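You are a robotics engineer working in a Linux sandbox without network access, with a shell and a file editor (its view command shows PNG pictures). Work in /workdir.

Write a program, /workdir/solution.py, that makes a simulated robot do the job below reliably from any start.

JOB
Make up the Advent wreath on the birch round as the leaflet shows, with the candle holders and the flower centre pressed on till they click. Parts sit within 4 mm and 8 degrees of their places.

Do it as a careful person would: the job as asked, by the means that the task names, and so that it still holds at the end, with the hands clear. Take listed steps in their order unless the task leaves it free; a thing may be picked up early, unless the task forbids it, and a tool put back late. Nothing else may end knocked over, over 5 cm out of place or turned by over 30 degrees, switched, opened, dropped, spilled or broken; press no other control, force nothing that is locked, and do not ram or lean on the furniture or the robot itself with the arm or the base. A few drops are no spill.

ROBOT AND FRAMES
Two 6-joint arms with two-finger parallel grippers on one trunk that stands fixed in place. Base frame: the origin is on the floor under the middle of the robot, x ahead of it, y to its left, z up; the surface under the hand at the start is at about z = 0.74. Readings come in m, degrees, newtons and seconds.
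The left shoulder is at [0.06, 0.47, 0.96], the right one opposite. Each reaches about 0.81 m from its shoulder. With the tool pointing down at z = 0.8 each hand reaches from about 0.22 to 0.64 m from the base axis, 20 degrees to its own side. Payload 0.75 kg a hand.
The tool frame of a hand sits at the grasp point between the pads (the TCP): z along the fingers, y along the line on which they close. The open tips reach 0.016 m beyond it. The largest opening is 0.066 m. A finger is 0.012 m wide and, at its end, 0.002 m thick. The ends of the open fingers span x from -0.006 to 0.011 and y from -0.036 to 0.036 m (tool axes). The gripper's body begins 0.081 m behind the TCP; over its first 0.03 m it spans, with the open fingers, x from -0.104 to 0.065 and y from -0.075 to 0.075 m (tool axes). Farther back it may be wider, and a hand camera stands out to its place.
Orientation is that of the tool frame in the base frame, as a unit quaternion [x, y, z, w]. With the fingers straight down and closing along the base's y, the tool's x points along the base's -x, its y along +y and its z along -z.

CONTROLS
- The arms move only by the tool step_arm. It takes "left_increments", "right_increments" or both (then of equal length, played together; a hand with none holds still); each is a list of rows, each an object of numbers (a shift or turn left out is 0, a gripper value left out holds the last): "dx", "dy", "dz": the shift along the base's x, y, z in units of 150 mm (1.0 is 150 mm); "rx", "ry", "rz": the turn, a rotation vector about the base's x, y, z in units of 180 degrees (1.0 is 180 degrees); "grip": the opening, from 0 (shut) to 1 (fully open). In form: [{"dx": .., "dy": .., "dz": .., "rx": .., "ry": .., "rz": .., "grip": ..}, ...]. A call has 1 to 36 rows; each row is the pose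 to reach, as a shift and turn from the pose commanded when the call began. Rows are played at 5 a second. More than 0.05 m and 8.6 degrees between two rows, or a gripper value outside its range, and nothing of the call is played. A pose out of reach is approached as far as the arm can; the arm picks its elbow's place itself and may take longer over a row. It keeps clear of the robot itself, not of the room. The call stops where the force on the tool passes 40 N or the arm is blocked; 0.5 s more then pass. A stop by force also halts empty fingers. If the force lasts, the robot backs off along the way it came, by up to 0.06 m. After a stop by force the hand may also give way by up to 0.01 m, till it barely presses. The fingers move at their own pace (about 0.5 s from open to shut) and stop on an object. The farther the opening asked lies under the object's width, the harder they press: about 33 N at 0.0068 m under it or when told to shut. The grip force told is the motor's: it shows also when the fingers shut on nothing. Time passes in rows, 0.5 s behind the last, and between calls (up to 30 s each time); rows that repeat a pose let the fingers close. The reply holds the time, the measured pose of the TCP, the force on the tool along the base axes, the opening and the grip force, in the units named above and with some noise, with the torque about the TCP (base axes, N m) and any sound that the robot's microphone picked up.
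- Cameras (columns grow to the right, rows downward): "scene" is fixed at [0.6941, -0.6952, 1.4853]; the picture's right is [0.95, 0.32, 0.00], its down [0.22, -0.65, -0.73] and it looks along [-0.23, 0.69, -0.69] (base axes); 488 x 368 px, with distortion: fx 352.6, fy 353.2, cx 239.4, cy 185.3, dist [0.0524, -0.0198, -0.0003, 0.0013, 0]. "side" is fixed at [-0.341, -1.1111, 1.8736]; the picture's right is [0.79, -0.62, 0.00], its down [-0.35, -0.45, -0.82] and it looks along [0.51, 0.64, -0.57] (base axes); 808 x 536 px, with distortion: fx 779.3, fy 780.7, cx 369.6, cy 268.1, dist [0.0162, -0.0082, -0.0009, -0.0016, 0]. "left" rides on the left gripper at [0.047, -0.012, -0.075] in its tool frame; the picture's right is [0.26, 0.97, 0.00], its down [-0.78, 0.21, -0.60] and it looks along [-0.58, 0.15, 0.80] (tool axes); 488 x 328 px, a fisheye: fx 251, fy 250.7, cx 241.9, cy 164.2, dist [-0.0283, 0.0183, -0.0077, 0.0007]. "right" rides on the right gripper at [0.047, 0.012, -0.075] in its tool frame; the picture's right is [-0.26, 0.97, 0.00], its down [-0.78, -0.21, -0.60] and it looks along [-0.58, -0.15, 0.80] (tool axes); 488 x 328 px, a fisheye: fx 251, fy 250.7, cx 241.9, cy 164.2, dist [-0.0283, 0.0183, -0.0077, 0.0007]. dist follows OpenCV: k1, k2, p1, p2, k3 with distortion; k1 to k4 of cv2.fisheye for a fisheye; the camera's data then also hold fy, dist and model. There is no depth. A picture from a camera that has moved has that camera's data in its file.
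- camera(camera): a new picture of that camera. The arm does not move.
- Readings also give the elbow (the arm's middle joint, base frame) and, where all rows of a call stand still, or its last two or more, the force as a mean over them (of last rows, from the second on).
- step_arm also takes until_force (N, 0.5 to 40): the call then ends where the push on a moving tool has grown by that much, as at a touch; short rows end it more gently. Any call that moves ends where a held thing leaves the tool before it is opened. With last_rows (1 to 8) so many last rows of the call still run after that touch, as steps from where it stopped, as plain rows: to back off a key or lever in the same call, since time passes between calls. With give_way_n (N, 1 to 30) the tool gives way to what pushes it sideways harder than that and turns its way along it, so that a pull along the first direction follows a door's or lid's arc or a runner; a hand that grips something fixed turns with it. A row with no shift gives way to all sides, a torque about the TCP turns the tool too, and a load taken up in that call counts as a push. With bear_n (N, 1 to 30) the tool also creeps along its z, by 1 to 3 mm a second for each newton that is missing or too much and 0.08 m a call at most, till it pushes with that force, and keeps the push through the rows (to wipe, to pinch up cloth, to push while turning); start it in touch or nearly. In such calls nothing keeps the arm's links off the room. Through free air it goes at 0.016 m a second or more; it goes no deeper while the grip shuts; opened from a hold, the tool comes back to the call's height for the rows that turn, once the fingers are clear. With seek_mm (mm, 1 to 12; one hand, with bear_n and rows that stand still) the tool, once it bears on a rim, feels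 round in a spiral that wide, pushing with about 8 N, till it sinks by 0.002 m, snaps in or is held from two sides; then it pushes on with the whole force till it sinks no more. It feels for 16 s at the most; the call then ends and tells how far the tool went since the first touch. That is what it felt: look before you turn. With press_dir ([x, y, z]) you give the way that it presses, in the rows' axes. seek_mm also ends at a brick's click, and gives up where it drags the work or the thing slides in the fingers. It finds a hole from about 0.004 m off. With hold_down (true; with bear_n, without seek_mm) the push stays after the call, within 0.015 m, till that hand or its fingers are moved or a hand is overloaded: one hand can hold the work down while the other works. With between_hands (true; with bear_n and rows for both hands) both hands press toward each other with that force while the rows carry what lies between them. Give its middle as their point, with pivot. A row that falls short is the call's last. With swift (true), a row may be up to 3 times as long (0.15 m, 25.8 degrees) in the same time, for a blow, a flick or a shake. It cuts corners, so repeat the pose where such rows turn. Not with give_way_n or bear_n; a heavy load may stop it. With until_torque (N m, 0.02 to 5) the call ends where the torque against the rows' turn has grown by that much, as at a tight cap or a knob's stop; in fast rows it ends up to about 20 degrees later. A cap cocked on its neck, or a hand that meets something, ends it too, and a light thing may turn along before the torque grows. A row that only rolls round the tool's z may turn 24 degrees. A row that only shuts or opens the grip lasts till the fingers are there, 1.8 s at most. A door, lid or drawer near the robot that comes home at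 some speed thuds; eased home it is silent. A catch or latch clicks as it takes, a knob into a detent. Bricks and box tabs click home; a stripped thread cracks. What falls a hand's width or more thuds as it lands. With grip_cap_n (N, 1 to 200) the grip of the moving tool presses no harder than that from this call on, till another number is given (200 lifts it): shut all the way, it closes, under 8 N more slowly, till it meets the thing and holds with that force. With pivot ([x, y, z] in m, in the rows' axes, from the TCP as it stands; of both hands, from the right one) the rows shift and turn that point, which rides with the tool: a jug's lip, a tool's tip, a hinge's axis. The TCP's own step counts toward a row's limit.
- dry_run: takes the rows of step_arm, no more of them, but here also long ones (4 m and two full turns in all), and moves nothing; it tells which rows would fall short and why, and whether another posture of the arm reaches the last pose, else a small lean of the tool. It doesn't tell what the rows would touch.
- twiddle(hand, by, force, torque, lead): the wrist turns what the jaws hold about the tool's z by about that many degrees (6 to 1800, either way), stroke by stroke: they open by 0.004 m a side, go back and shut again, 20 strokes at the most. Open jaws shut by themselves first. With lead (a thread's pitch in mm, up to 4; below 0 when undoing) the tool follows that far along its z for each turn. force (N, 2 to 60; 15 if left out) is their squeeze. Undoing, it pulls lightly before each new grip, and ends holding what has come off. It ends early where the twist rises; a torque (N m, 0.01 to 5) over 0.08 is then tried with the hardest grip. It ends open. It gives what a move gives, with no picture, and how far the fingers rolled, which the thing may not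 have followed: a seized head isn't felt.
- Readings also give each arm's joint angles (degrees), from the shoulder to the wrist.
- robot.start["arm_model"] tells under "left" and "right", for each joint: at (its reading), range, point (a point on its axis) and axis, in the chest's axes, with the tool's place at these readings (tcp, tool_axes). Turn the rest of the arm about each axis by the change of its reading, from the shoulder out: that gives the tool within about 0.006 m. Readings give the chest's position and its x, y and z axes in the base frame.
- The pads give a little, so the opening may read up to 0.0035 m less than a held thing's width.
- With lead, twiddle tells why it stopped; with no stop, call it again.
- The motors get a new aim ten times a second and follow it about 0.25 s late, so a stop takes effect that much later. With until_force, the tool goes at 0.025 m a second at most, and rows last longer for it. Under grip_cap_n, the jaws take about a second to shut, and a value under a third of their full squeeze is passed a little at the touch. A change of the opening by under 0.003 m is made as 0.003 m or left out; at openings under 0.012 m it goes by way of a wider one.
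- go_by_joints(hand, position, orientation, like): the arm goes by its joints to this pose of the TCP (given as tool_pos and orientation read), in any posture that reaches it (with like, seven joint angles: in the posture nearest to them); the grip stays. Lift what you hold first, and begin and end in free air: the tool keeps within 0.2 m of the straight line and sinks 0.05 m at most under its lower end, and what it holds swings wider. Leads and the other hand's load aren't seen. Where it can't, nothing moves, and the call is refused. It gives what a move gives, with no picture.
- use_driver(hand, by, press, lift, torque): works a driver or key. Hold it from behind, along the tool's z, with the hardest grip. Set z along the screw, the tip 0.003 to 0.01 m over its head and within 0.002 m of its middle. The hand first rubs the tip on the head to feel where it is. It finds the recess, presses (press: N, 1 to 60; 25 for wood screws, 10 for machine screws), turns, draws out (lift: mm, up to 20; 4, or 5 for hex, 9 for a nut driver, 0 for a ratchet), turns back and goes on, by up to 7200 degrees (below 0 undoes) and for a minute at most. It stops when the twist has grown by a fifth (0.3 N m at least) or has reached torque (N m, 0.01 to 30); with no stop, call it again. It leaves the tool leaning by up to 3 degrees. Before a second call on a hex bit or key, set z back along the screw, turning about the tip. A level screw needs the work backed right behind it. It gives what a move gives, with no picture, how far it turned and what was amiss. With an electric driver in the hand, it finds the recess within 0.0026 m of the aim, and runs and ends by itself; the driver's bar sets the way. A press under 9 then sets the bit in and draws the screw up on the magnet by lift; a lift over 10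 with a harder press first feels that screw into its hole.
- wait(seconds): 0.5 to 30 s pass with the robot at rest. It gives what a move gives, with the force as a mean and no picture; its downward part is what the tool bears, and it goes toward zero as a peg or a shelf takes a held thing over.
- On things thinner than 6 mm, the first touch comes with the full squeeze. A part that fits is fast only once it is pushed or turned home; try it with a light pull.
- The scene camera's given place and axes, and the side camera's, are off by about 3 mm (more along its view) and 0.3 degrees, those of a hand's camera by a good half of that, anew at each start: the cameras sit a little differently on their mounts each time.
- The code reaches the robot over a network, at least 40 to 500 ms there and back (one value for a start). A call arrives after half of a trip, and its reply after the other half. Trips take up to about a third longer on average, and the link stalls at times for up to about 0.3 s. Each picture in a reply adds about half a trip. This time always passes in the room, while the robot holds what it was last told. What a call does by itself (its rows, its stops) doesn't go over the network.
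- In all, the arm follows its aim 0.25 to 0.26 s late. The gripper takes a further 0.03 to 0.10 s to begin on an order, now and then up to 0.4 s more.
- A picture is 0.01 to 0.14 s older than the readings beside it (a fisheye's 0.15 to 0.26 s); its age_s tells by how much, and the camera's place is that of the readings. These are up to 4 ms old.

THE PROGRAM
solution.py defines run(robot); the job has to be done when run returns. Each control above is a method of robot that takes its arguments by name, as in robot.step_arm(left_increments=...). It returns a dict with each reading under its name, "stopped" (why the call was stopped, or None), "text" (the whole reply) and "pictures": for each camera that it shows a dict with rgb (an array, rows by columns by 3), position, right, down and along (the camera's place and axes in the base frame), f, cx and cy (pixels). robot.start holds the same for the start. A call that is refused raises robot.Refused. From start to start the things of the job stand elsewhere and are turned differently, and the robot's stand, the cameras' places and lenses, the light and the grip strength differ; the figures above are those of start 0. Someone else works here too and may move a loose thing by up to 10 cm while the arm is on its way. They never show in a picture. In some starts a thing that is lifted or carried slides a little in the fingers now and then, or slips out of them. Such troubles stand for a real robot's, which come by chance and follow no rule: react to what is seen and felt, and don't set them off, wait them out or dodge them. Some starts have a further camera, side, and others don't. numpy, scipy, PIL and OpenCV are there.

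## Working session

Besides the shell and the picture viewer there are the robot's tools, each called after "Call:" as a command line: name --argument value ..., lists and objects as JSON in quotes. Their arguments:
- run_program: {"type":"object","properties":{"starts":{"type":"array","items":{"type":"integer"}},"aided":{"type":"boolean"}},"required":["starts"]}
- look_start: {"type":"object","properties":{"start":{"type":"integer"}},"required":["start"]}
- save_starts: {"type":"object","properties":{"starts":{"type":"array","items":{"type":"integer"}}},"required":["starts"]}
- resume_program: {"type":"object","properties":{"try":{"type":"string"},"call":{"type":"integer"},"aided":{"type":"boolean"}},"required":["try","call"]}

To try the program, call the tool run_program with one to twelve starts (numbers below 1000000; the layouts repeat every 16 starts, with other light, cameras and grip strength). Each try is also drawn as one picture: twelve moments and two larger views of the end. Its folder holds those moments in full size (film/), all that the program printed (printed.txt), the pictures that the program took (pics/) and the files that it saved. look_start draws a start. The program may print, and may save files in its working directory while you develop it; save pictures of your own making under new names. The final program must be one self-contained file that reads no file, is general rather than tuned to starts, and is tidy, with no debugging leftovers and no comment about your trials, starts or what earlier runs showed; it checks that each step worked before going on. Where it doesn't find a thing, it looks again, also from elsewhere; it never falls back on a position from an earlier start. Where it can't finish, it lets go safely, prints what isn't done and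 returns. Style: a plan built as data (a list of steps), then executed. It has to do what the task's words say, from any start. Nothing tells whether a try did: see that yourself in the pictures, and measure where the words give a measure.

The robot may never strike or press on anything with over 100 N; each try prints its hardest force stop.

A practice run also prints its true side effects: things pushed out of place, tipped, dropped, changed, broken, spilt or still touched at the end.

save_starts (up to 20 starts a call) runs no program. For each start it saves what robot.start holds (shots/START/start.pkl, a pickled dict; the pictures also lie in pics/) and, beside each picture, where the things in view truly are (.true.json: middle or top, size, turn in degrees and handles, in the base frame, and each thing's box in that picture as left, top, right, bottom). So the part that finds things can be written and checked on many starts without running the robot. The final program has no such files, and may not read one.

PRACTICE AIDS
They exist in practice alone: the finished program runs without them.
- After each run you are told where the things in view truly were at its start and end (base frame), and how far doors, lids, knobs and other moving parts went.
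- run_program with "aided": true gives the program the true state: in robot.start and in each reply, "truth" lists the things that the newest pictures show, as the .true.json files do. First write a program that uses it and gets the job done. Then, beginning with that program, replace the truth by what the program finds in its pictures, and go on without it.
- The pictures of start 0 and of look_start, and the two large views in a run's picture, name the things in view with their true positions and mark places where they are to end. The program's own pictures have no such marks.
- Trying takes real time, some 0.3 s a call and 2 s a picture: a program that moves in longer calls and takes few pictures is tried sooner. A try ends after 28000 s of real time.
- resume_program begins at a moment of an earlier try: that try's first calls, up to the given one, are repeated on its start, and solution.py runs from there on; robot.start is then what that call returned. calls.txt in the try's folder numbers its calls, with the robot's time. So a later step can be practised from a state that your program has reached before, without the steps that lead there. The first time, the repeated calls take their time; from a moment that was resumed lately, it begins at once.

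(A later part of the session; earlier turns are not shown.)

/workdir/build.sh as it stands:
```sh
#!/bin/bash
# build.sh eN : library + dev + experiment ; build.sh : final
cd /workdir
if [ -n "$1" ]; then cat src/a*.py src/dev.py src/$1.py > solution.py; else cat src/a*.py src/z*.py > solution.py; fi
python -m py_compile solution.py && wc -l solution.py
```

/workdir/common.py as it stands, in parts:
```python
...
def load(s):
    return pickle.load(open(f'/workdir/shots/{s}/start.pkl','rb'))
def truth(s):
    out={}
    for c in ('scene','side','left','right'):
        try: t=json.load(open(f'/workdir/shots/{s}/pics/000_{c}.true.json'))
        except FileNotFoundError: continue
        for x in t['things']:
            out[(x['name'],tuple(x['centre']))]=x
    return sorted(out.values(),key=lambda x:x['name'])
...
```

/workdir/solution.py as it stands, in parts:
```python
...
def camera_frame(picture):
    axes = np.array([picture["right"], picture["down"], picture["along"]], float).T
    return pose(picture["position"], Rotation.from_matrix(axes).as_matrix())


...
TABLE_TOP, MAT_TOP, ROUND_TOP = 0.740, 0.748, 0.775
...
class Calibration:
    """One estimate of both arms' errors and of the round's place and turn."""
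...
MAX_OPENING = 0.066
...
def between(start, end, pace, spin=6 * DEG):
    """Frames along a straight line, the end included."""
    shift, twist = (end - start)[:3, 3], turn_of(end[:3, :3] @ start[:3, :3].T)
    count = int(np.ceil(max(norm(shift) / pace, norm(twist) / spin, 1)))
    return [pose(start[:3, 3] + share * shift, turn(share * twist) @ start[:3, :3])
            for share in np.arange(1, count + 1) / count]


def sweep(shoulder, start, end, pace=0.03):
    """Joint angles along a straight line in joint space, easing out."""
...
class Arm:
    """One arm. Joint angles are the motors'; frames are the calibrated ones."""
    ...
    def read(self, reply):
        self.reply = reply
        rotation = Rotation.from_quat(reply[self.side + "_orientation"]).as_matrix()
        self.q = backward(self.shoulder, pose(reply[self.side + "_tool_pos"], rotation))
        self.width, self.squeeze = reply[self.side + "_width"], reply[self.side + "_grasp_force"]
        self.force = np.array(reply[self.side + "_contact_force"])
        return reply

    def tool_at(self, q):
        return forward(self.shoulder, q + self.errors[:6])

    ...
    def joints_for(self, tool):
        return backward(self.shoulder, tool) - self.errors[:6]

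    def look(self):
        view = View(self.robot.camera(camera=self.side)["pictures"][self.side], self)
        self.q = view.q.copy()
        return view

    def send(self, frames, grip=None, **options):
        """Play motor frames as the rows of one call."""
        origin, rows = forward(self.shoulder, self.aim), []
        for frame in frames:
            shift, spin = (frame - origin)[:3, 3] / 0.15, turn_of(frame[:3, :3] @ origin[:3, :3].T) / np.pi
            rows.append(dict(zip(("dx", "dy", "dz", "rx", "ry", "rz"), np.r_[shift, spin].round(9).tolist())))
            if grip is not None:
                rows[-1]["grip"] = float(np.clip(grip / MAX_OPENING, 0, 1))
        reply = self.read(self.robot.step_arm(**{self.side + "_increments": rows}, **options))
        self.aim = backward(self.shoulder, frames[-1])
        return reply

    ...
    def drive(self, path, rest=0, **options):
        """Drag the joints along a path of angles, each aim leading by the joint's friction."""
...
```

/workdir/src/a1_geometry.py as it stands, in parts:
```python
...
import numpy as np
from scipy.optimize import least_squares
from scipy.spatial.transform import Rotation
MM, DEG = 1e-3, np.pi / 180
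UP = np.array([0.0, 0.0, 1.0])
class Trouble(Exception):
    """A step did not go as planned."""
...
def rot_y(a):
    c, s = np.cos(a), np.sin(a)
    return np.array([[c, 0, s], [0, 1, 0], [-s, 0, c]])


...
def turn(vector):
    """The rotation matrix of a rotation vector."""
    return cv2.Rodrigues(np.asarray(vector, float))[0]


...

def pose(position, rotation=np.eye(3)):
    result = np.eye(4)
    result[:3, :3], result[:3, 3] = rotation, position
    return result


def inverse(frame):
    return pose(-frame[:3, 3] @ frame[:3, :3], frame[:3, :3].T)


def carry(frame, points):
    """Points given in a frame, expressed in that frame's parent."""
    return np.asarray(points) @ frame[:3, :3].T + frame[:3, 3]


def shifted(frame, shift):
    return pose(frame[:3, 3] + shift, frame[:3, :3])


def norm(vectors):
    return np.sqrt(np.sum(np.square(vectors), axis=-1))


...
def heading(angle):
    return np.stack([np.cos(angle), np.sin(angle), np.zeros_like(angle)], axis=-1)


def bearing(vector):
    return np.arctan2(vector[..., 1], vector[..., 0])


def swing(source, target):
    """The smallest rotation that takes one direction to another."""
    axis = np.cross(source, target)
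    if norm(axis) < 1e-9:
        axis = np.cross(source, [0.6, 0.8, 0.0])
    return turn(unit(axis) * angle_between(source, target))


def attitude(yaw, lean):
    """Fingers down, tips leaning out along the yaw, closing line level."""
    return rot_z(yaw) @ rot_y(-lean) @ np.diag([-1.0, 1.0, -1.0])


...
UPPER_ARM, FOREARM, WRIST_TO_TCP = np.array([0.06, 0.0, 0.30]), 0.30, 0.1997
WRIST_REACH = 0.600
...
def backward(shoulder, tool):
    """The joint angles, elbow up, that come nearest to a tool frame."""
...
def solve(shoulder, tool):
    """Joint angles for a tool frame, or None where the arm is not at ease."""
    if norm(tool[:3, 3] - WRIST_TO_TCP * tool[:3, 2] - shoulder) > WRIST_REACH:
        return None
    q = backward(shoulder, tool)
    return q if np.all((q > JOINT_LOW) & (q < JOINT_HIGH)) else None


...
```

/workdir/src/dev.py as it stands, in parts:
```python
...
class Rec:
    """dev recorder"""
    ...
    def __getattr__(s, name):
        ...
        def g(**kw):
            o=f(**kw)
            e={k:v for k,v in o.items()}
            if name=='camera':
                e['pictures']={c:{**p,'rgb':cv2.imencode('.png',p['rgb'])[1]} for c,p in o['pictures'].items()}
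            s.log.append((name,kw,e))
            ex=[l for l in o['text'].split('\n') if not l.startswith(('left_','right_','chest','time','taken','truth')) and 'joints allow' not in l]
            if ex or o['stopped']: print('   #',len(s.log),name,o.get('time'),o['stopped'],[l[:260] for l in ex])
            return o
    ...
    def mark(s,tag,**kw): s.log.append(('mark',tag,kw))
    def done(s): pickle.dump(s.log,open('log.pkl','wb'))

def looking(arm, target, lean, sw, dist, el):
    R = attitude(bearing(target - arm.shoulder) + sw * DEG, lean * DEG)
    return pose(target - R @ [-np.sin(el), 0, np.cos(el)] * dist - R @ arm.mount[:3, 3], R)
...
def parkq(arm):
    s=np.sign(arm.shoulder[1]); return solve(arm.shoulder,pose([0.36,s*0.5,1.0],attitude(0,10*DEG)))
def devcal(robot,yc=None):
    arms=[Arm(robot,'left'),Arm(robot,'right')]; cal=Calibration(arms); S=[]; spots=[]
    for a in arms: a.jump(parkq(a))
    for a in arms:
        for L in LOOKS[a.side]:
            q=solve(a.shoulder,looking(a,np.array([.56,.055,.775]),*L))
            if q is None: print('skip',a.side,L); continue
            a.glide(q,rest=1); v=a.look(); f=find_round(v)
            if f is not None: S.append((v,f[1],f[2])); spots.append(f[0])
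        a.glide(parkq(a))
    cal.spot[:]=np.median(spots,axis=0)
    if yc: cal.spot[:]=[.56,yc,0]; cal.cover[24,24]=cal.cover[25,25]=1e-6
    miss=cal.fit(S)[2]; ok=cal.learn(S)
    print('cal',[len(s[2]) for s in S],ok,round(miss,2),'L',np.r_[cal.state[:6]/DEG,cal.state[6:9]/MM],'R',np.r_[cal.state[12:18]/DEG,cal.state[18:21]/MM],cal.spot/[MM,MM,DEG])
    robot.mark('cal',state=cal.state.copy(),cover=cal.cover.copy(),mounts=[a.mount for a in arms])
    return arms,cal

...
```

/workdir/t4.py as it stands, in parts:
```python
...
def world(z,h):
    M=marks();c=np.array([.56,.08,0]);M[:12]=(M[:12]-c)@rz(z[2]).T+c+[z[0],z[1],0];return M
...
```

View /workdir/v/a.png

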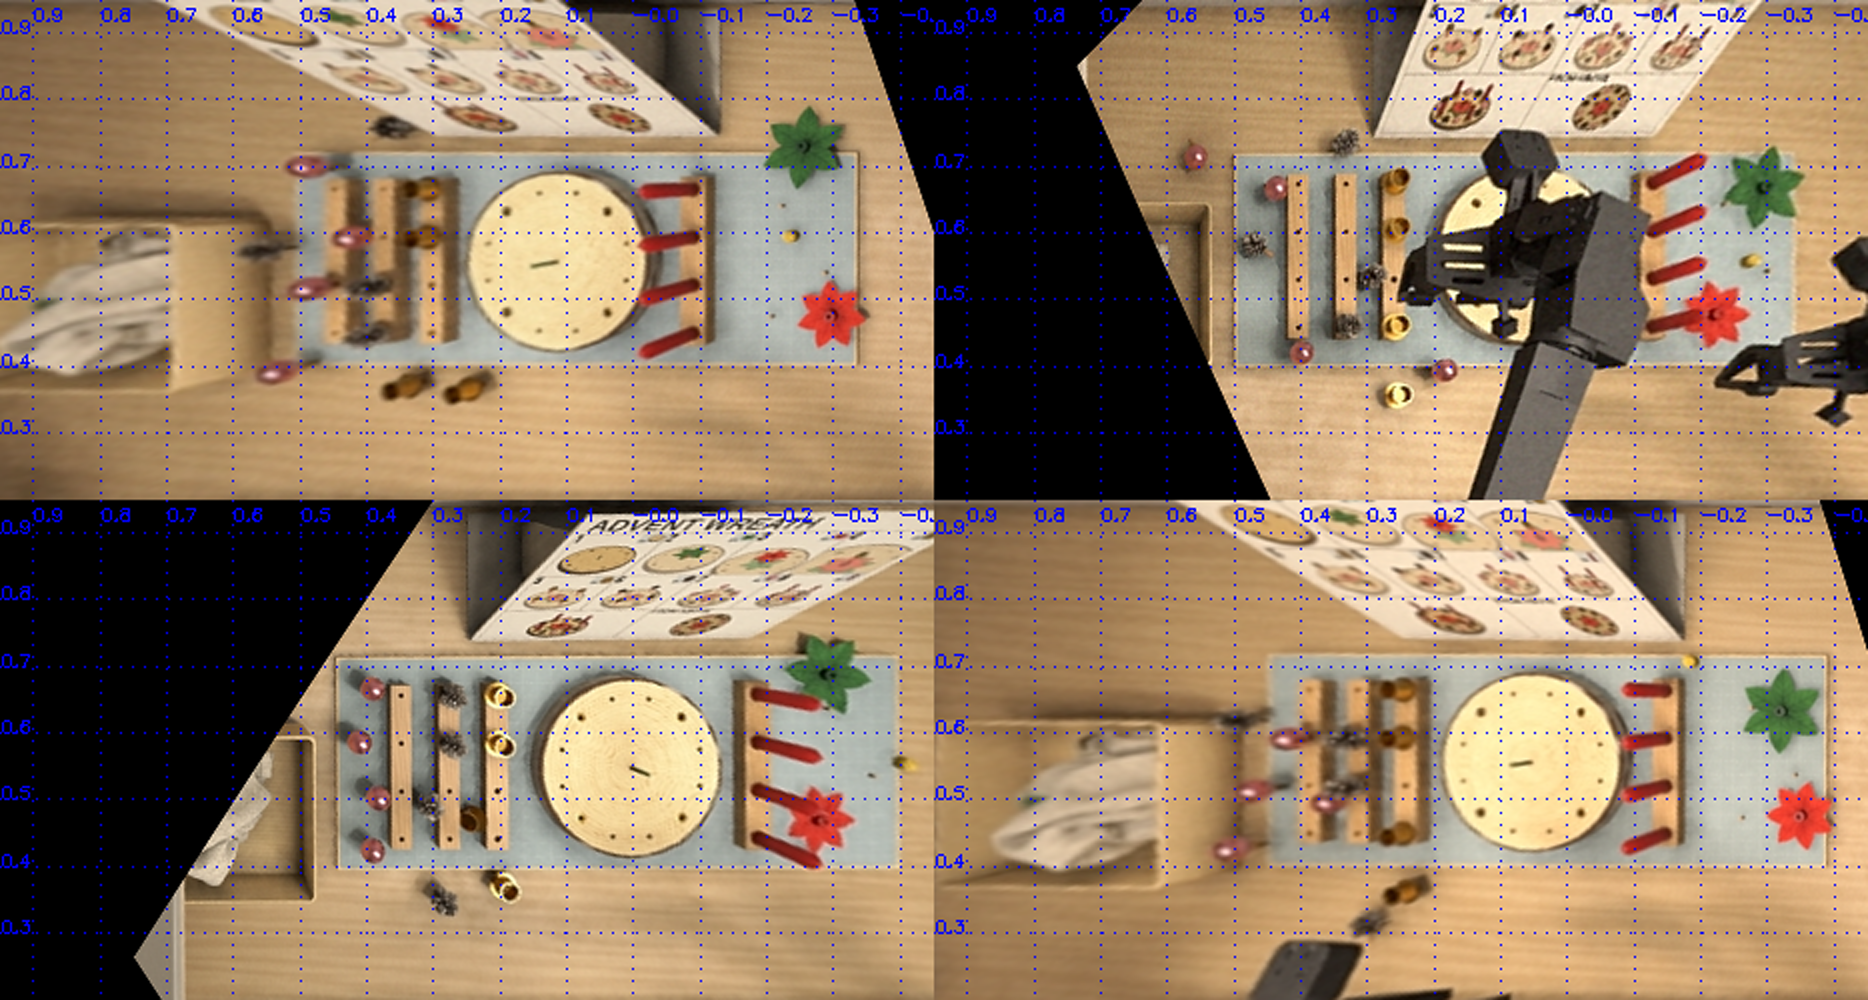

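View /workdir/v/b.png

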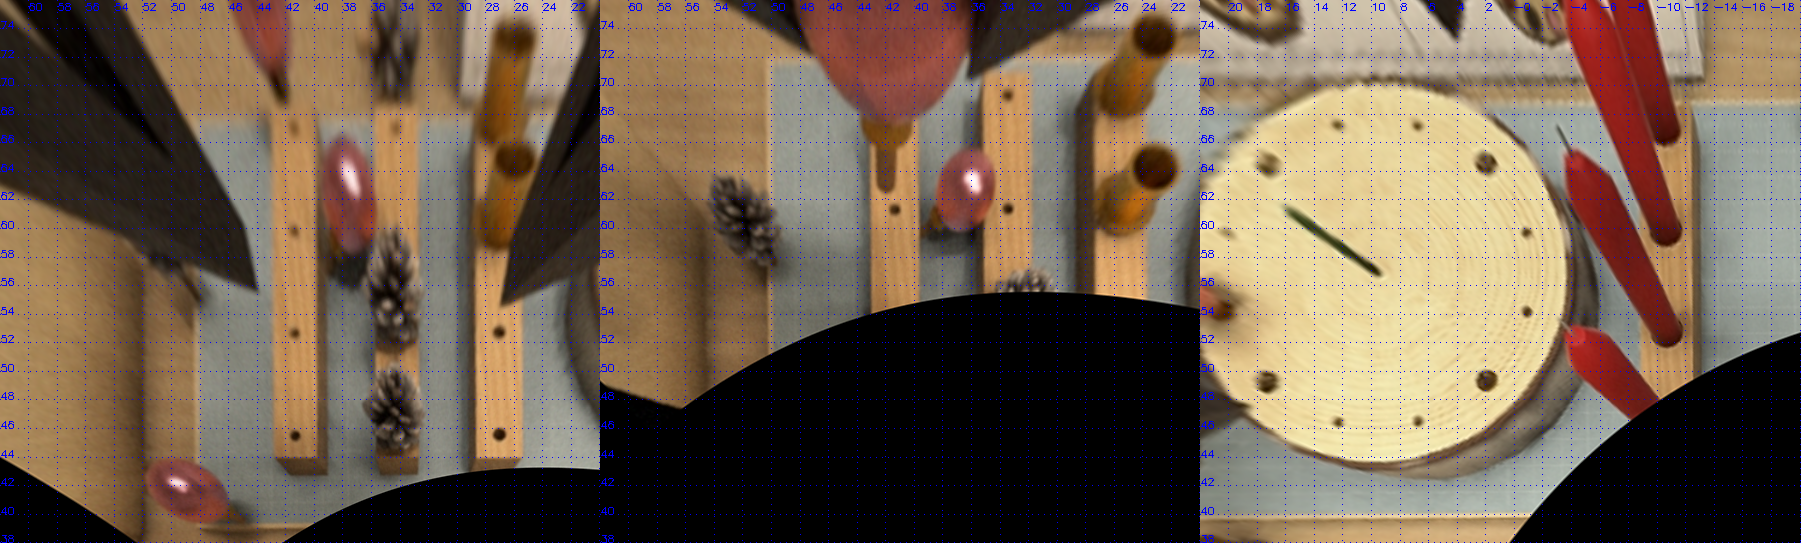

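```bash
cd /workdir && cat > src/a4_world.py <<'E'


# ------------------------------------------------------------------- world

class Kind:
    """A sort of part: a stack of convex round pieces, in mm above its foot."""

    def __init__(self, name, pieces, middle, grip, width):
        self.name, self.middle, self.grip, self.width = name, middle * MM, grip * MM, width * MM
        self.pieces = [(colour, np.array(rings, float) * MM) for colour, rings in pieces]
        self.rings = np.vstack([rings for _, rings in self.pieces])
        self.height, self.radius = self.rings.max(0)
        solid = np.zeros((200, 200), np.uint8)
        for _, rings in pieces:
            section = [(radius, 40 + height) for height, radius in rings] + [(0, 40 + rings[-1][0]), (0, 40 + rings[0][0])]
            cv2.fillPoly(solid, [np.round(section).astype(np.int32)], 1)
        self.gaps = (distance_transform_edt(1 - solid) - distance_transform_edt(solid) + solid) * MM

    def distance(self, height, radius):
        place = np.stack([height / MM + 40, radius / MM], -1)
        cell = np.clip(place, 0, 199)
        return self.gaps[tuple(np.rint(cell).astype(int).T)].T + norm(place - cell) * MM


PIN = [(0, 1.8), (2, 3), (14, 3)]
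BALL = [(38 - 17 * np.cos(a), 17 * np.sin(a)) for a in np.linspace(0, np.pi, 17)]
GREEN = Kind("green leaf whorl", [("green", [(0, 64), (2, 64)]), ("green", [(0, 8), (12, 8)])], 2, 10, 16)
RED = Kind("red petal whorl", [("red", [(0, 52), (2, 52)]), ("red", [(0, 8), (12, 8)])], 2, 10, 16)
CENTRE = Kind("flower centre", [("yellow", [(0, 9), (13, 9), (17, 5)])], 8, 10, 18)
HOLDER = Kind("candle holder", [("brass", [(0, 2.8), (2, 4), (14, 4)]), ("brass", [(14, 19), (16.5, 19)]),
                                ("brass", [(16.5, 13), (37, 13.3)])], 24, 27, 26)
CONE = Kind("pine cone pick", [("pin", PIN), ("scales", [(14, 9), (19, 15), (26, 17), (35, 17), (45, 12), (54, 5)])],
            33, 30, 38)
BAUBLE = Kind("bauble pick", [("pin", PIN), ("brass", [(14, 6.3), (22, 6.3)]), ("pink", BALL)], 38, 38, 34)
CANDLE = Kind("red candle", [("red", [(0, 9.5), (1, 10.5), (80, 10.5), (90, 3)])], 43, 55, 21)
ROUND = Kind("birch round", [("wood", [(0, 133), (24, 133)]), ("green", [(24, 3), (58, 3)])], 24, 46, 6)


@dataclass(eq=False)
class Part:
    kind: Kind
    foot: np.ndarray
    axis: np.ndarray
    spin: float = 0.0

    @property
    def middle(self):
        return self.foot + self.kind.middle * self.axis

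    @property
    def frame(self):
        return pose(self.foot, swing(UP, self.axis))

    def moved(self, frame):
        return Part(self.kind, carry(frame, self.foot), frame[:3, :3] @ self.axis, self.spin)

    def points(self, rings=None, count=12):
        rings = self.kind.rings if rings is None else rings
        circle = heading(np.arange(count) * 2 * np.pi / count)
        return carry(self.frame, (rings[:, None, :1] * UP + rings[:, None, 1:] * circle).reshape(-1, 3))

    def distance(self, points):
        offset = points - self.foot
        height = offset @ self.axis
        return self.kind.distance(height, norm(offset - height[..., None] * self.axis))


def lattice(xs, ys, zs):
    return np.stack(np.meshgrid(xs, ys, zs), -1).reshape(-1, 3) * MM


def finger_points(opening, side):
    """Points on one finger, in the tool frame."""
    points = []
    for z in (16, 12, 7, 2, -4, -11, -19, -28, -38, -50, -63, -76):
        low, high, thick = (np.interp(z, (-76, -50, 16), ends) for ends in ((-20, -24, -4), (20, 28, 7), (26, 28, 2)))
        points.append(lattice(np.linspace(low, high, 3), side * (opening / MM / 2 + np.array([0, thick])), [z]))
    return np.vstack(points)


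HAND_BODY = np.vstack([lattice((-20, 0, 20), np.linspace(-75, 75, 11), (-100, -76)),
                       lattice((-40, 18), (-22, 0, 22), np.linspace(-230, -85, 7)),
                       lattice((-112, -90, -68), (-22, 0, 22), (-140, -96)),
                       lattice((44, 66), (-20, 0, 20), (-85,)), lattice((57,), (-20, 0, 20), (-73,))])


def hand_points(opening):
    return np.vstack([finger_points(opening, -1), finger_points(opening, 1), HAND_BODY])


def block(x, y, z):
    """A box between these bounds: its frame and half sizes."""
    bounds = np.array([x, y, z], float)
    return pose(bounds.mean(1)), np.diff(bounds)[:, 0] / 2


RACK_TOP, RACK_FLOOR = 0.766, 0.752
RACK_ROWS = {HOLDER: 0.19, CONE: 0.26, BAUBLE: 0.33, CANDLE: -0.19}
RACK_SLOTS = (-0.105, -0.035, 0.035, 0.105)
MAT_BLOCKS = ([block((-0.16, 0.16), (-0.42, 0.42), (0, MAT_TOP))]
              + [block((-0.122, 0.122), (y - 0.016, y + 0.016), (0, RACK_TOP)) for y in RACK_ROWS.values()])
STATION_BLOCKS = [block((-0.4, 0.6), (-1, 1), (0, TABLE_TOP)), block((-0.22, 0.09), (0.455, 0.72), (0, 0.83)),
                  (pose([0.185, 0, MAT_TOP], rot_y(31 * DEG)) @ pose([0.1, 0, 0.15]), np.array([0.1, 0.215, 0.16]))]


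class World:
    """What is known of the table: the station, the mat with its racks, the round and the parts."""

    def __init__(self, calibration):
        self.calibration = calibration
        self.station = self.mat = pose(np.r_[calibration.spot[:2], 0])
        self.loose, self.placed = [], []

    @property
    def round(self):
        return Part(ROUND, np.r_[self.calibration.spot[:2], MAT_TOP], UP)

    def fixed_distance(self, points):
        gaps = self.round.distance(points)
        for base, blocks in ((self.mat, MAT_BLOCKS), (self.station, STATION_BLOCKS)):
            for frame, half in blocks:
                beyond = np.abs(carry(inverse(base @ frame), points)) - half
                gaps = np.minimum(gaps, norm(np.maximum(beyond, 0)) + np.minimum(beyond.max(-1), 0))
        return gaps

    def distance(self, points, parts):
        """The least distance from these points to the given parts."""
        low, high = points.min(0) - 0.1, points.max(0) + 0.1
        return min([part.distance(points).min() for part in parts if np.all((low < part.middle) & (part.middle < high))],
                   default=0.1)

    def clearance(self, points, ignore=()):
        parts = [part for part in self.loose + self.placed if part not in ignore]
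        return min(self.fixed_distance(points).min(), self.distance(points, parts))
E
cat > src/a5_moves.py <<'E'


# ------------------------------------------------------------------ travel

TRAVEL_GAP = 0.018


def raised(arm, tool, lift):
    """A tool frame lifted, and drawn in as far as the arm's reach demands."""
    tool = shifted(tool, lift * UP)
    wrist = tool[:3, 3] - WRIST_TO_TCP * tool[:3, 2] - arm.shoulder
    excess = norm(wrist[:2]) - np.sqrt((WRIST_REACH - 2 * MM)**2 - wrist[2]**2)
    return shifted(tool, -max(excess, 0) * heading(bearing(wrist)))


def travel(world, arm, tool, load=None, opening=None, **options):
    """Go to a tool frame over everything on the table, as low as is safe."""
    shape = hand_points(max(arm.width, opening or 0))
    shape = shape if load is None else np.vstack([shape, load.points()])
    start = arm.tool

    def gap(frame):
        return world.clearance(carry(frame, shape))

    start_gap, end_gap = min(gap(start), TRAVEL_GAP) - 2 * MM, min(gap(tool), TRAVEL_GAP) - 2 * MM
    for level in (0, 0.82, 0.85, 0.88, 0.91, 0.95, 1.0):
        up, down = (raised(arm, end, max(level - end[2, 3], 0)) for end in (start, tool))
        rise = between(start, up, 0.02) if level > start[2, 3] else []
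        fall = between(down, tool, 0.015) if level > tool[2, 3] else []
        across = sweep(arm.shoulder, arm.joints_for(up), arm.joints_for(down))
        needs = [start_gap] * len(rise) + [end_gap] * len(fall)
        for q in across:
            place = arm.tool_at(q)[:3, 3]
            needs.append(min(TRAVEL_GAP, start_gap + 0.3 * norm(place - start[:3, 3]), end_gap + 0.3 * norm(place - tool[:3, 3])))
        if all(gap(frame) > need for frame, need in zip(rise + fall + [arm.tool_at(q) for q in across], needs)):
            break
    arm.drive([arm.joints_for(frame) for frame in rise] + across + [arm.joints_for(frame) for frame in fall],
              grip=opening, **options)


def at_ease(arm, tool):
    """How awkward a tool frame is for an arm; None if it is out of reach."""
    q = solve(arm.shoulder, tool)
    if q is None:
        return None
    stretch = norm(tool[:3, 3] - WRIST_TO_TCP * tool[:3, 2] - arm.shoulder)
    return (max(0, stretch - 0.575) / 0.02)**2 + (max(0, 28 * DEG - q[4]) / (9 * DEG))**2 + (q[3] / 2.2)**2 + (q[5] / 3)**2


def looking(arm, target, yaw, lean, distance, below=17 * DEG):
    """The tool frame whose camera has a target this far off, in the clear part of its picture."""
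    rotation = attitude(yaw, lean)
    return pose(target - rotation @ (distance * np.array([-np.sin(below), 0, np.cos(below)]) + arm.mount[:3, 3]), rotation)


def look_at(world, arm, target, yaw, dip, distance):
    """Picture a target from as near to the wished yaw, dip and distance as is free and in reach."""
    options, shape = [], hand_points(MAX_OPENING)
    for aside in np.arange(-90, 91, 15) * DEG:
        for steeper in (-12 * DEG, 0, 12 * DEG, 25 * DEG):
            for farther in (0, 0.03, 0.07):
                for below in (8 * DEG, 22 * DEG):
                    tool = looking(arm, target, yaw + aside, np.pi / 2 - dip - steeper - below, distance + farther, below)
                    effort = at_ease(arm, tool)
                    if effort is not None:
                        options.append((0.15 * effort + (aside / 0.6)**2 + (steeper / 0.25)**2 + farther / 0.04, tool))
    for _, tool in sorted(options, key=lambda option: option[0]):
        if world.clearance(carry(tool, shape)) > 0.022:
            travel(world, arm, tool, opening=MAX_OPENING, rest=1)
            return arm.look()
    raise Trouble("no place to look from")
E
sed -i 's/^from scipy.optimize import least_squares/from scipy.ndimage import distance_transform_edt\nfrom scipy.optimize import least_squares/' src/a1_geometry.py
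python - <<'E'
s=open('/workdir/src/dev.py').read()
s=s.replace("def looking(","def looking0(").replace("solve(a.shoulder,looking(","solve(a.shoulder,looking0(")
s=s.replace("and 'joints allow' not in l","and 'joints allow' not in l and 'stops so far' not in l")
s+='''
KINDS={k.name:k for k in (GREEN,RED,HOLDER,CONE,BAUBLE,CANDLE)}
def alltruth(r):
    T={}
    for t in r.start.get('truth',[]): T[(t['name'],tuple(t['centre']))]=t
    return list(T.values())
def truepart(t):
    k=KINDS[t['name']]; return Part(k,np.array(t['centre'])-UP*t['size'][2]/2,UP)
'''
open('/workdir/src/dev.py','w').write(s)
E
cat > src/e7.py <<'E'

def run(robot):
    r=Rec(robot)
    try: main(r)
    finally: r.done()
Z=np.zeros(3)
def main(r):
    (L,R),cal=devcal(r); W=World(cal); TT=alltruth(r); W.loose=[truepart(t) for t in TT]; r.mark('truth',T=TT); c=cal.middle
    W.loose+=[Part(CONE,np.r_[c[0]+x,c[1]+.19,.752],UP) for x in RACK_SLOTS]
    def rad(a,p): return bearing(p-a.shoulder)
    for x,y,sw in ((-.08,-.30,0),(.1,-.35,-25),(.12,-.22,25),(-.05,-.2,30)):
        p=c+[x,y,-.01]; r.mark('survey'); look_at(W,R,p,rad(R,p)+sw*DEG,58*DEG,.28)
    for t in TT:
        if 'whorl' in t['name'] or t['name']=='red candle' and t['centre'][0]<.46:
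            p=np.array(t['centre'])
            for sw,dip in ((-40,50),(40,45)): r.mark('close',t=t); look_at(W,R,p,rad(R,p)+sw*DEG,dip*DEG,.16)
    travel(W,R,R.tool_at(parkq(R)))
    r.mark('leaflet'); travel(W,L,pose([.66,c[1]+.0,.90],attitude(-25*DEG,62*DEG)),rest=1); L.look()
    for x,y,sw in ((.13,.22,0),(.13,.40,0),(0,.42,35),(0,.26,-30),(-.03,.22,30),(-.18,.16,0),(-.18,.28,40),(-.15,.38,0),(.05,.38,-30)):
        p=c+[x,y,0]; r.mark('survey'); look_at(W,L,p,rad(L,p)+sw*DEG,60*DEG,.28)
    S=[t for t in TT if t['centre'][1]>c[1]]
    for t in sorted(S,key=lambda t:t['centre'][0]):
        p=np.array(t['centre'])
        if t['tilt']==0 and abs(t['yaw']+90)<6 and 'holder' not in t['name'] and int(p[0]*1000)%2: continue
        for sw,dip in ((-50,45),(45,42)): r.mark('close',t=t); look_at(W,L,p,rad(L,p)+sw*DEG,dip*DEG,.15)
    print('done',len(r.log))
E
./build.sh e7; cat > sim.py <<'E'
"""crude kinematic stand-in for checking that a program runs and keeps clear"""
import pickle,numpy as np,sys,time
G={};exec(open('/workdir/solution.py').read(),G);globals().update({k:v for k,v in G.items() if not k.startswith('__')})
import common
class Fake:
    class Refused(Exception): pass
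    def __init__(s,n):
        s.start=common.load(n); s.start['truth']=common.truth(n); s.o={k:v for k,v in s.start.items() if k not in('pictures',)}; s.T={h:pose(s.o[h+'_tool_pos'],Rotation.from_quat(s.o[h+'_orientation']).as_matrix()) for h in('left','right')}
        s.M={h:inverse(s.T[h])@camera_frame(s.start['pictures'][h]) for h in s.T}; s.t=0; s.o['text']=''
    def rep(s):
        for h,T in s.T.items(): s.o[h+'_tool_pos']=T[:3,3].tolist(); s.o[h+'_orientation']=Rotation.from_matrix(T[:3,:3]).as_quat().tolist()
        s.o['time']=s.t; return dict(s.o)
    def step_arm(s,**k):
        for h in s.T:
            for r in k.get(h+'_increments',[])[-1:]:
                s.T[h]=pose(s.T[h][:3,3]+.15*np.array([r['dx'],r['dy'],r['dz']]),turn(np.pi*np.array([r['rx'],r['ry'],r['rz']]))@s.T[h][:3,:3]); s.t+=.7+.2*len(k[h+'_increments'])
        return s.rep()
    def go_by_joints(s,hand,position,orientation,like): s.T[hand]=pose(position,Rotation.from_quat(orientation).as_matrix()); return s.rep()
    def camera(s,camera):
        F=s.T[camera]@s.M[camera]; print(camera,s.T[camera][:3,3],backward(np.array([.06,.47 if camera=='left' else -.47,.96]),s.T[camera])/DEG,round(s.t))
        return {'text':'','stopped':None,'pictures':{camera:{**s.start['pictures'][camera],'position':F[:3,3],'right':F[:3,0],'down':F[:3,1],'along':F[:3,2]}}}
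def fakecal(r,yc=None):
    arms=[Arm(r,'left'),Arm(r,'right')]; cal=Calibration(arms); cal.spot[:]=[.56,.08,0]; return arms,cal
G['devcal']=fakecal
t=time.time(); G['main'](Rec(Fake(int(sys.argv[1])))); print(time.time()-t)
E
python sim.py 0
```

```text
792 solution.py
   # 3 step_arm 3.3 None ['']
right [ 0.41 -0.28  0.95] [28.47  3.64 18.29  0.68 55.43 -2.54] 3
   # 4 camera None None ['']
   # 6 step_arm 6.2 None ['']
right [ 0.57 -0.27  0.94] [ 22.68  34.23 -26.9   -5.38  73.2   30.84] 6
   # 7 camera None None ['']
   # 9 step_arm 10.3 None ['']
right [ 0.65 -0.21  0.96] [ 20.    52.13 -60.13  13.33  77.02 -33.79] 10
   # 10 camera None None ['']
   # 12 step_arm 12.8 None ['']
right [ 0.49 -0.21  0.95] [ 29.23  23.38 -11.2    6.5   67.49 -41.22] 13
   # 13 camera None None ['']
   # 15 step_arm 18.1 None ['']
right [ 0.71 -0.27  0.85] [ 21.27  57.52 -46.35 -19.72  50.38  38.18] 18
   # 16 camera None None ['']
   # 18 step_arm 22.0 None ['']
right [ 0.72 -0.29  0.86] [  9.55  55.36 -41.84  27.15  45.23 -46.76] 22
   # 19 camera None None ['']
   # 21 step_arm 28.1 None ['']
right [ 0.42 -0.12  0.87] [ 49.08  27.16   1.44 -17.27  49.57  56.47] 28
   # 22 camera None None ['']
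   # 24 step_arm 33.400000000000006 None ['']
right [ 0.47 -0.15  0.87] [ 31.37  28.96  -0.67  24.2   47.75 -65.16] 33
   # 25 camera None None ['']
   # 27 step_arm 40.300000000000004 None ['']
right [ 0.44 -0.3   0.84] [ 29.77  17.26  25.91 -24.05  34.27  66.82] 40
   # 28 camera None None ['']
   # 30 step_arm 45.800000000000004 None ['']
right [ 0.47 -0.34  0.82] [  8.46  21.62  23.54  34.02  34.31 -80.11] 46
   # 31 camera None None ['']
   # 32 step_arm 49.50000000000001 None ['']
   # 34 step_arm 57.400000000000006 None ['']
   # 35 step_arm 60.300000000000004 None ['']
left [0.66 0.07 0.91] [-35.83  48.62 -26.53  61.15  10.29 -65.75] 60
   # 36 camera None None ['']
   # 38 step_arm 66.4 None ['']
left [0.62 0.33 0.97] [-13.53  38.82 -41.55  -0.44  81.78   1.62] 66
   # 39 camera None None ['']
   # 41 step_arm 69.10000000000001 None ['']
left [0.61 0.49 0.97] [  2.54  32.69 -29.66   0.01  76.32   1.27] 69
   # 42 camera None None ['']
   # 44 step_arm 72.2 None ['']
left [0.49 0.46 0.96] [ -4.15   9.94   6.67   6.17  64.92 -44.82] 72
   # 45 camera None None ['']
   # 47 step_arm 77.5 None ['']
left [0.51 0.4  0.95] [-6.03 16.78 -1.21 -5.67 67.47 40.83] 78
   # 48 camera None None ['']
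   # 50 step_arm 81.4 None ['']
left [0.45 0.3  0.96] [-26.34   8.83   8.26   5.49  63.89 -38.51] 81
   # 51 camera None None ['']
   # 53 step_arm 84.9 None ['']
left [0.32 0.3  0.96] [-33.34 -11.76  33.66  -0.67  57.46   3.02] 85
   # 54 camera None None ['']
   # 56 step_arm 88.80000000000001 None ['']
left [0.3  0.35 0.96] [-32.59 -17.65  39.44   7.6   61.71 -57.33] 89
   # 57 camera None None ['']
   # 59 step_arm 91.10000000000001 None ['']
left [0.33 0.48 0.95] [  1.63 -17.98  41.68  -0.75  57.81   3.54] 91
   # 60 camera None None ['']
   # 62 step_arm 94.60000000000001 None ['']
left [0.55 0.51 0.95] [  7.3   23.04 -10.93  -5.48  70.86  39.85] 95
   # 63 camera None None ['']
   # 65 step_arm 100.10000000000001 None ['']
left [0.38 0.26 0.81] [-22.83  18.03  31.81 -37.41  35.63  95.46] 100
   # 66 camera None None ['']
   # 68 step_arm 107.80000000000001 None ['']
left [0.33 0.23 0.81] [ -52.97   14.33   40.3    48.4    30.05 -100.99] 108
   # 69 camera None None ['']
   # 71 step_arm 114.9 None ['']
left [0.38 0.35 0.81] [ -8.15  12.74  41.08 -40.76  33.38 101.66] 115
   # 72 camera None None ['']
   # 74 step_arm 122.0 None ['']
left [0.34 0.31 0.82] [ -43.27    7.03   49.23   52.98   28.63 -108.53] 122
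   # 75 camera None None ['']
   # 77 step_arm 129.9 None ['']
left [0.41 0.49 0.85] [ 23.12  13.77  35.61 -49.78  51.83 124.94] 130
   # 78 camera None None ['']
   # 80 step_arm 137.8 None ['']
   # 81 step_arm 140.70000000000002 None ['']
left [0.37 0.45 0.83] [ -18.7     5.36   49.44   48.17   31.03 -103.17] 141
   # 82 camera None None ['']
   # 84 step_arm 148.4 None ['']
left [0.56 0.54 0.87] [ 20.37  27.65   6.13 -46.35  50.06  96.3 ] 148
   # 85 camera None None ['']
   # 87 step_arm 156.3 None ['']
   # 88 step_arm 157.60000000000002 None ['']
left [0.54 0.47 0.83] [ -7.94  28.04  10.76  33.81  40.29 -79.41] 158
   # 89 camera None None ['']
   # 91 step_arm 164.90000000000003 None ['']
left [0.59 0.41 0.83] [  1.11  37.64  -7.43 -26.27  50.63  76.1 ] 165
   # 92 camera None None ['']
   # 94 step_arm 172.80000000000004 None ['']
   # 95 step_arm 173.70000000000005 None ['']
left [0.57 0.37 0.84] [-23.37  30.54   8.94  55.77  41.06 -98.73] 174
   # 96 camera None None ['']
   # 98 step_arm 180.40000000000003 None ['']
left [0.7  0.45 0.85] [  7.57  54.33 -39.7  -37.39  61.06  76.29] 180
   # 99 camera None None ['']
   # 101 step_arm 187.30000000000004 None ['']
left [0.67 0.4  0.85] [-12.8   46.93 -29.19  25.15  55.92 -64.8 ] 187
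   # 102 camera None None ['']
   # 104 step_arm 193.40000000000003 None ['']
left [0.74 0.37 0.84] [ -3.92  57.89 -43.56 -22.69  43.32  38.16] 193
   # 105 camera None None ['']
   # 107 step_arm 197.70000000000005 None ['']
left [0.73 0.34 0.84] [-20.04  64.74 -56.72  37.17  61.06 -67.6 ] 198
   # 108 camera None None ['']
done 108
3.157278537750244
```

```bash
cd /workdir && ls && wc -l src/* *.py && cat build.sh
```

```text
__pycache__
build.sh
cal.pkl
common.py
dots.py
lib.py
mount.pkl
pics
runs
shots
sim.py
solution.py
src
start0
t1.py
t10.py
t11.py
t12.py
t13.py
t14.py
t15.py
t16.py
t17.py
t18.py
t19.py
t2.py
t20.py
t21.py
t3.py
t4.py
t5.py
t6.py
t7.py
t8.py
t9.py
v
   148 src/a1_geometry.py
   207 src/a2_views.py
   140 src/a3_arm.py
   134 src/a4_world.py
    71 src/a5_moves.py
    66 src/dev.py
    34 src/e2.py
    34 src/e3.py
    30 src/e4.py
    24 src/e5.py
    35 src/e6.py
    26 src/e7.py
    42 src/exp0.py
    22 src/kin0.py
    50 common.py
    47 dots.py
    37 lib.py
    25 sim.py
   792 solution.py
    20 t1.py
    10 t10.py
    12 t11.py
     6 t12.py
     8 t13.py
    20 t14.py
    11 t15.py
    13 t16.py
    12 t17.py
     7 t18.py
    18 t19.py
    17 t2.py
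     9 t20.py
     9 t21.py
    21 t3.py
    40 t4.py
    39 t5.py
    25 t6.py
    19 t7.py
    16 t8.py
    47 t9.py
  2343 total
#!/bin/bash
# build.sh eN : library + dev + experiment ; build.sh : final
cd /workdir
if [ -n "$1" ]; then cat src/a*.py src/dev.py src/$1.py > solution.py; else cat src/a*.py src/z*.py > solution.py; fi
python -m py_compile solution.py && wc -l solution.py
```

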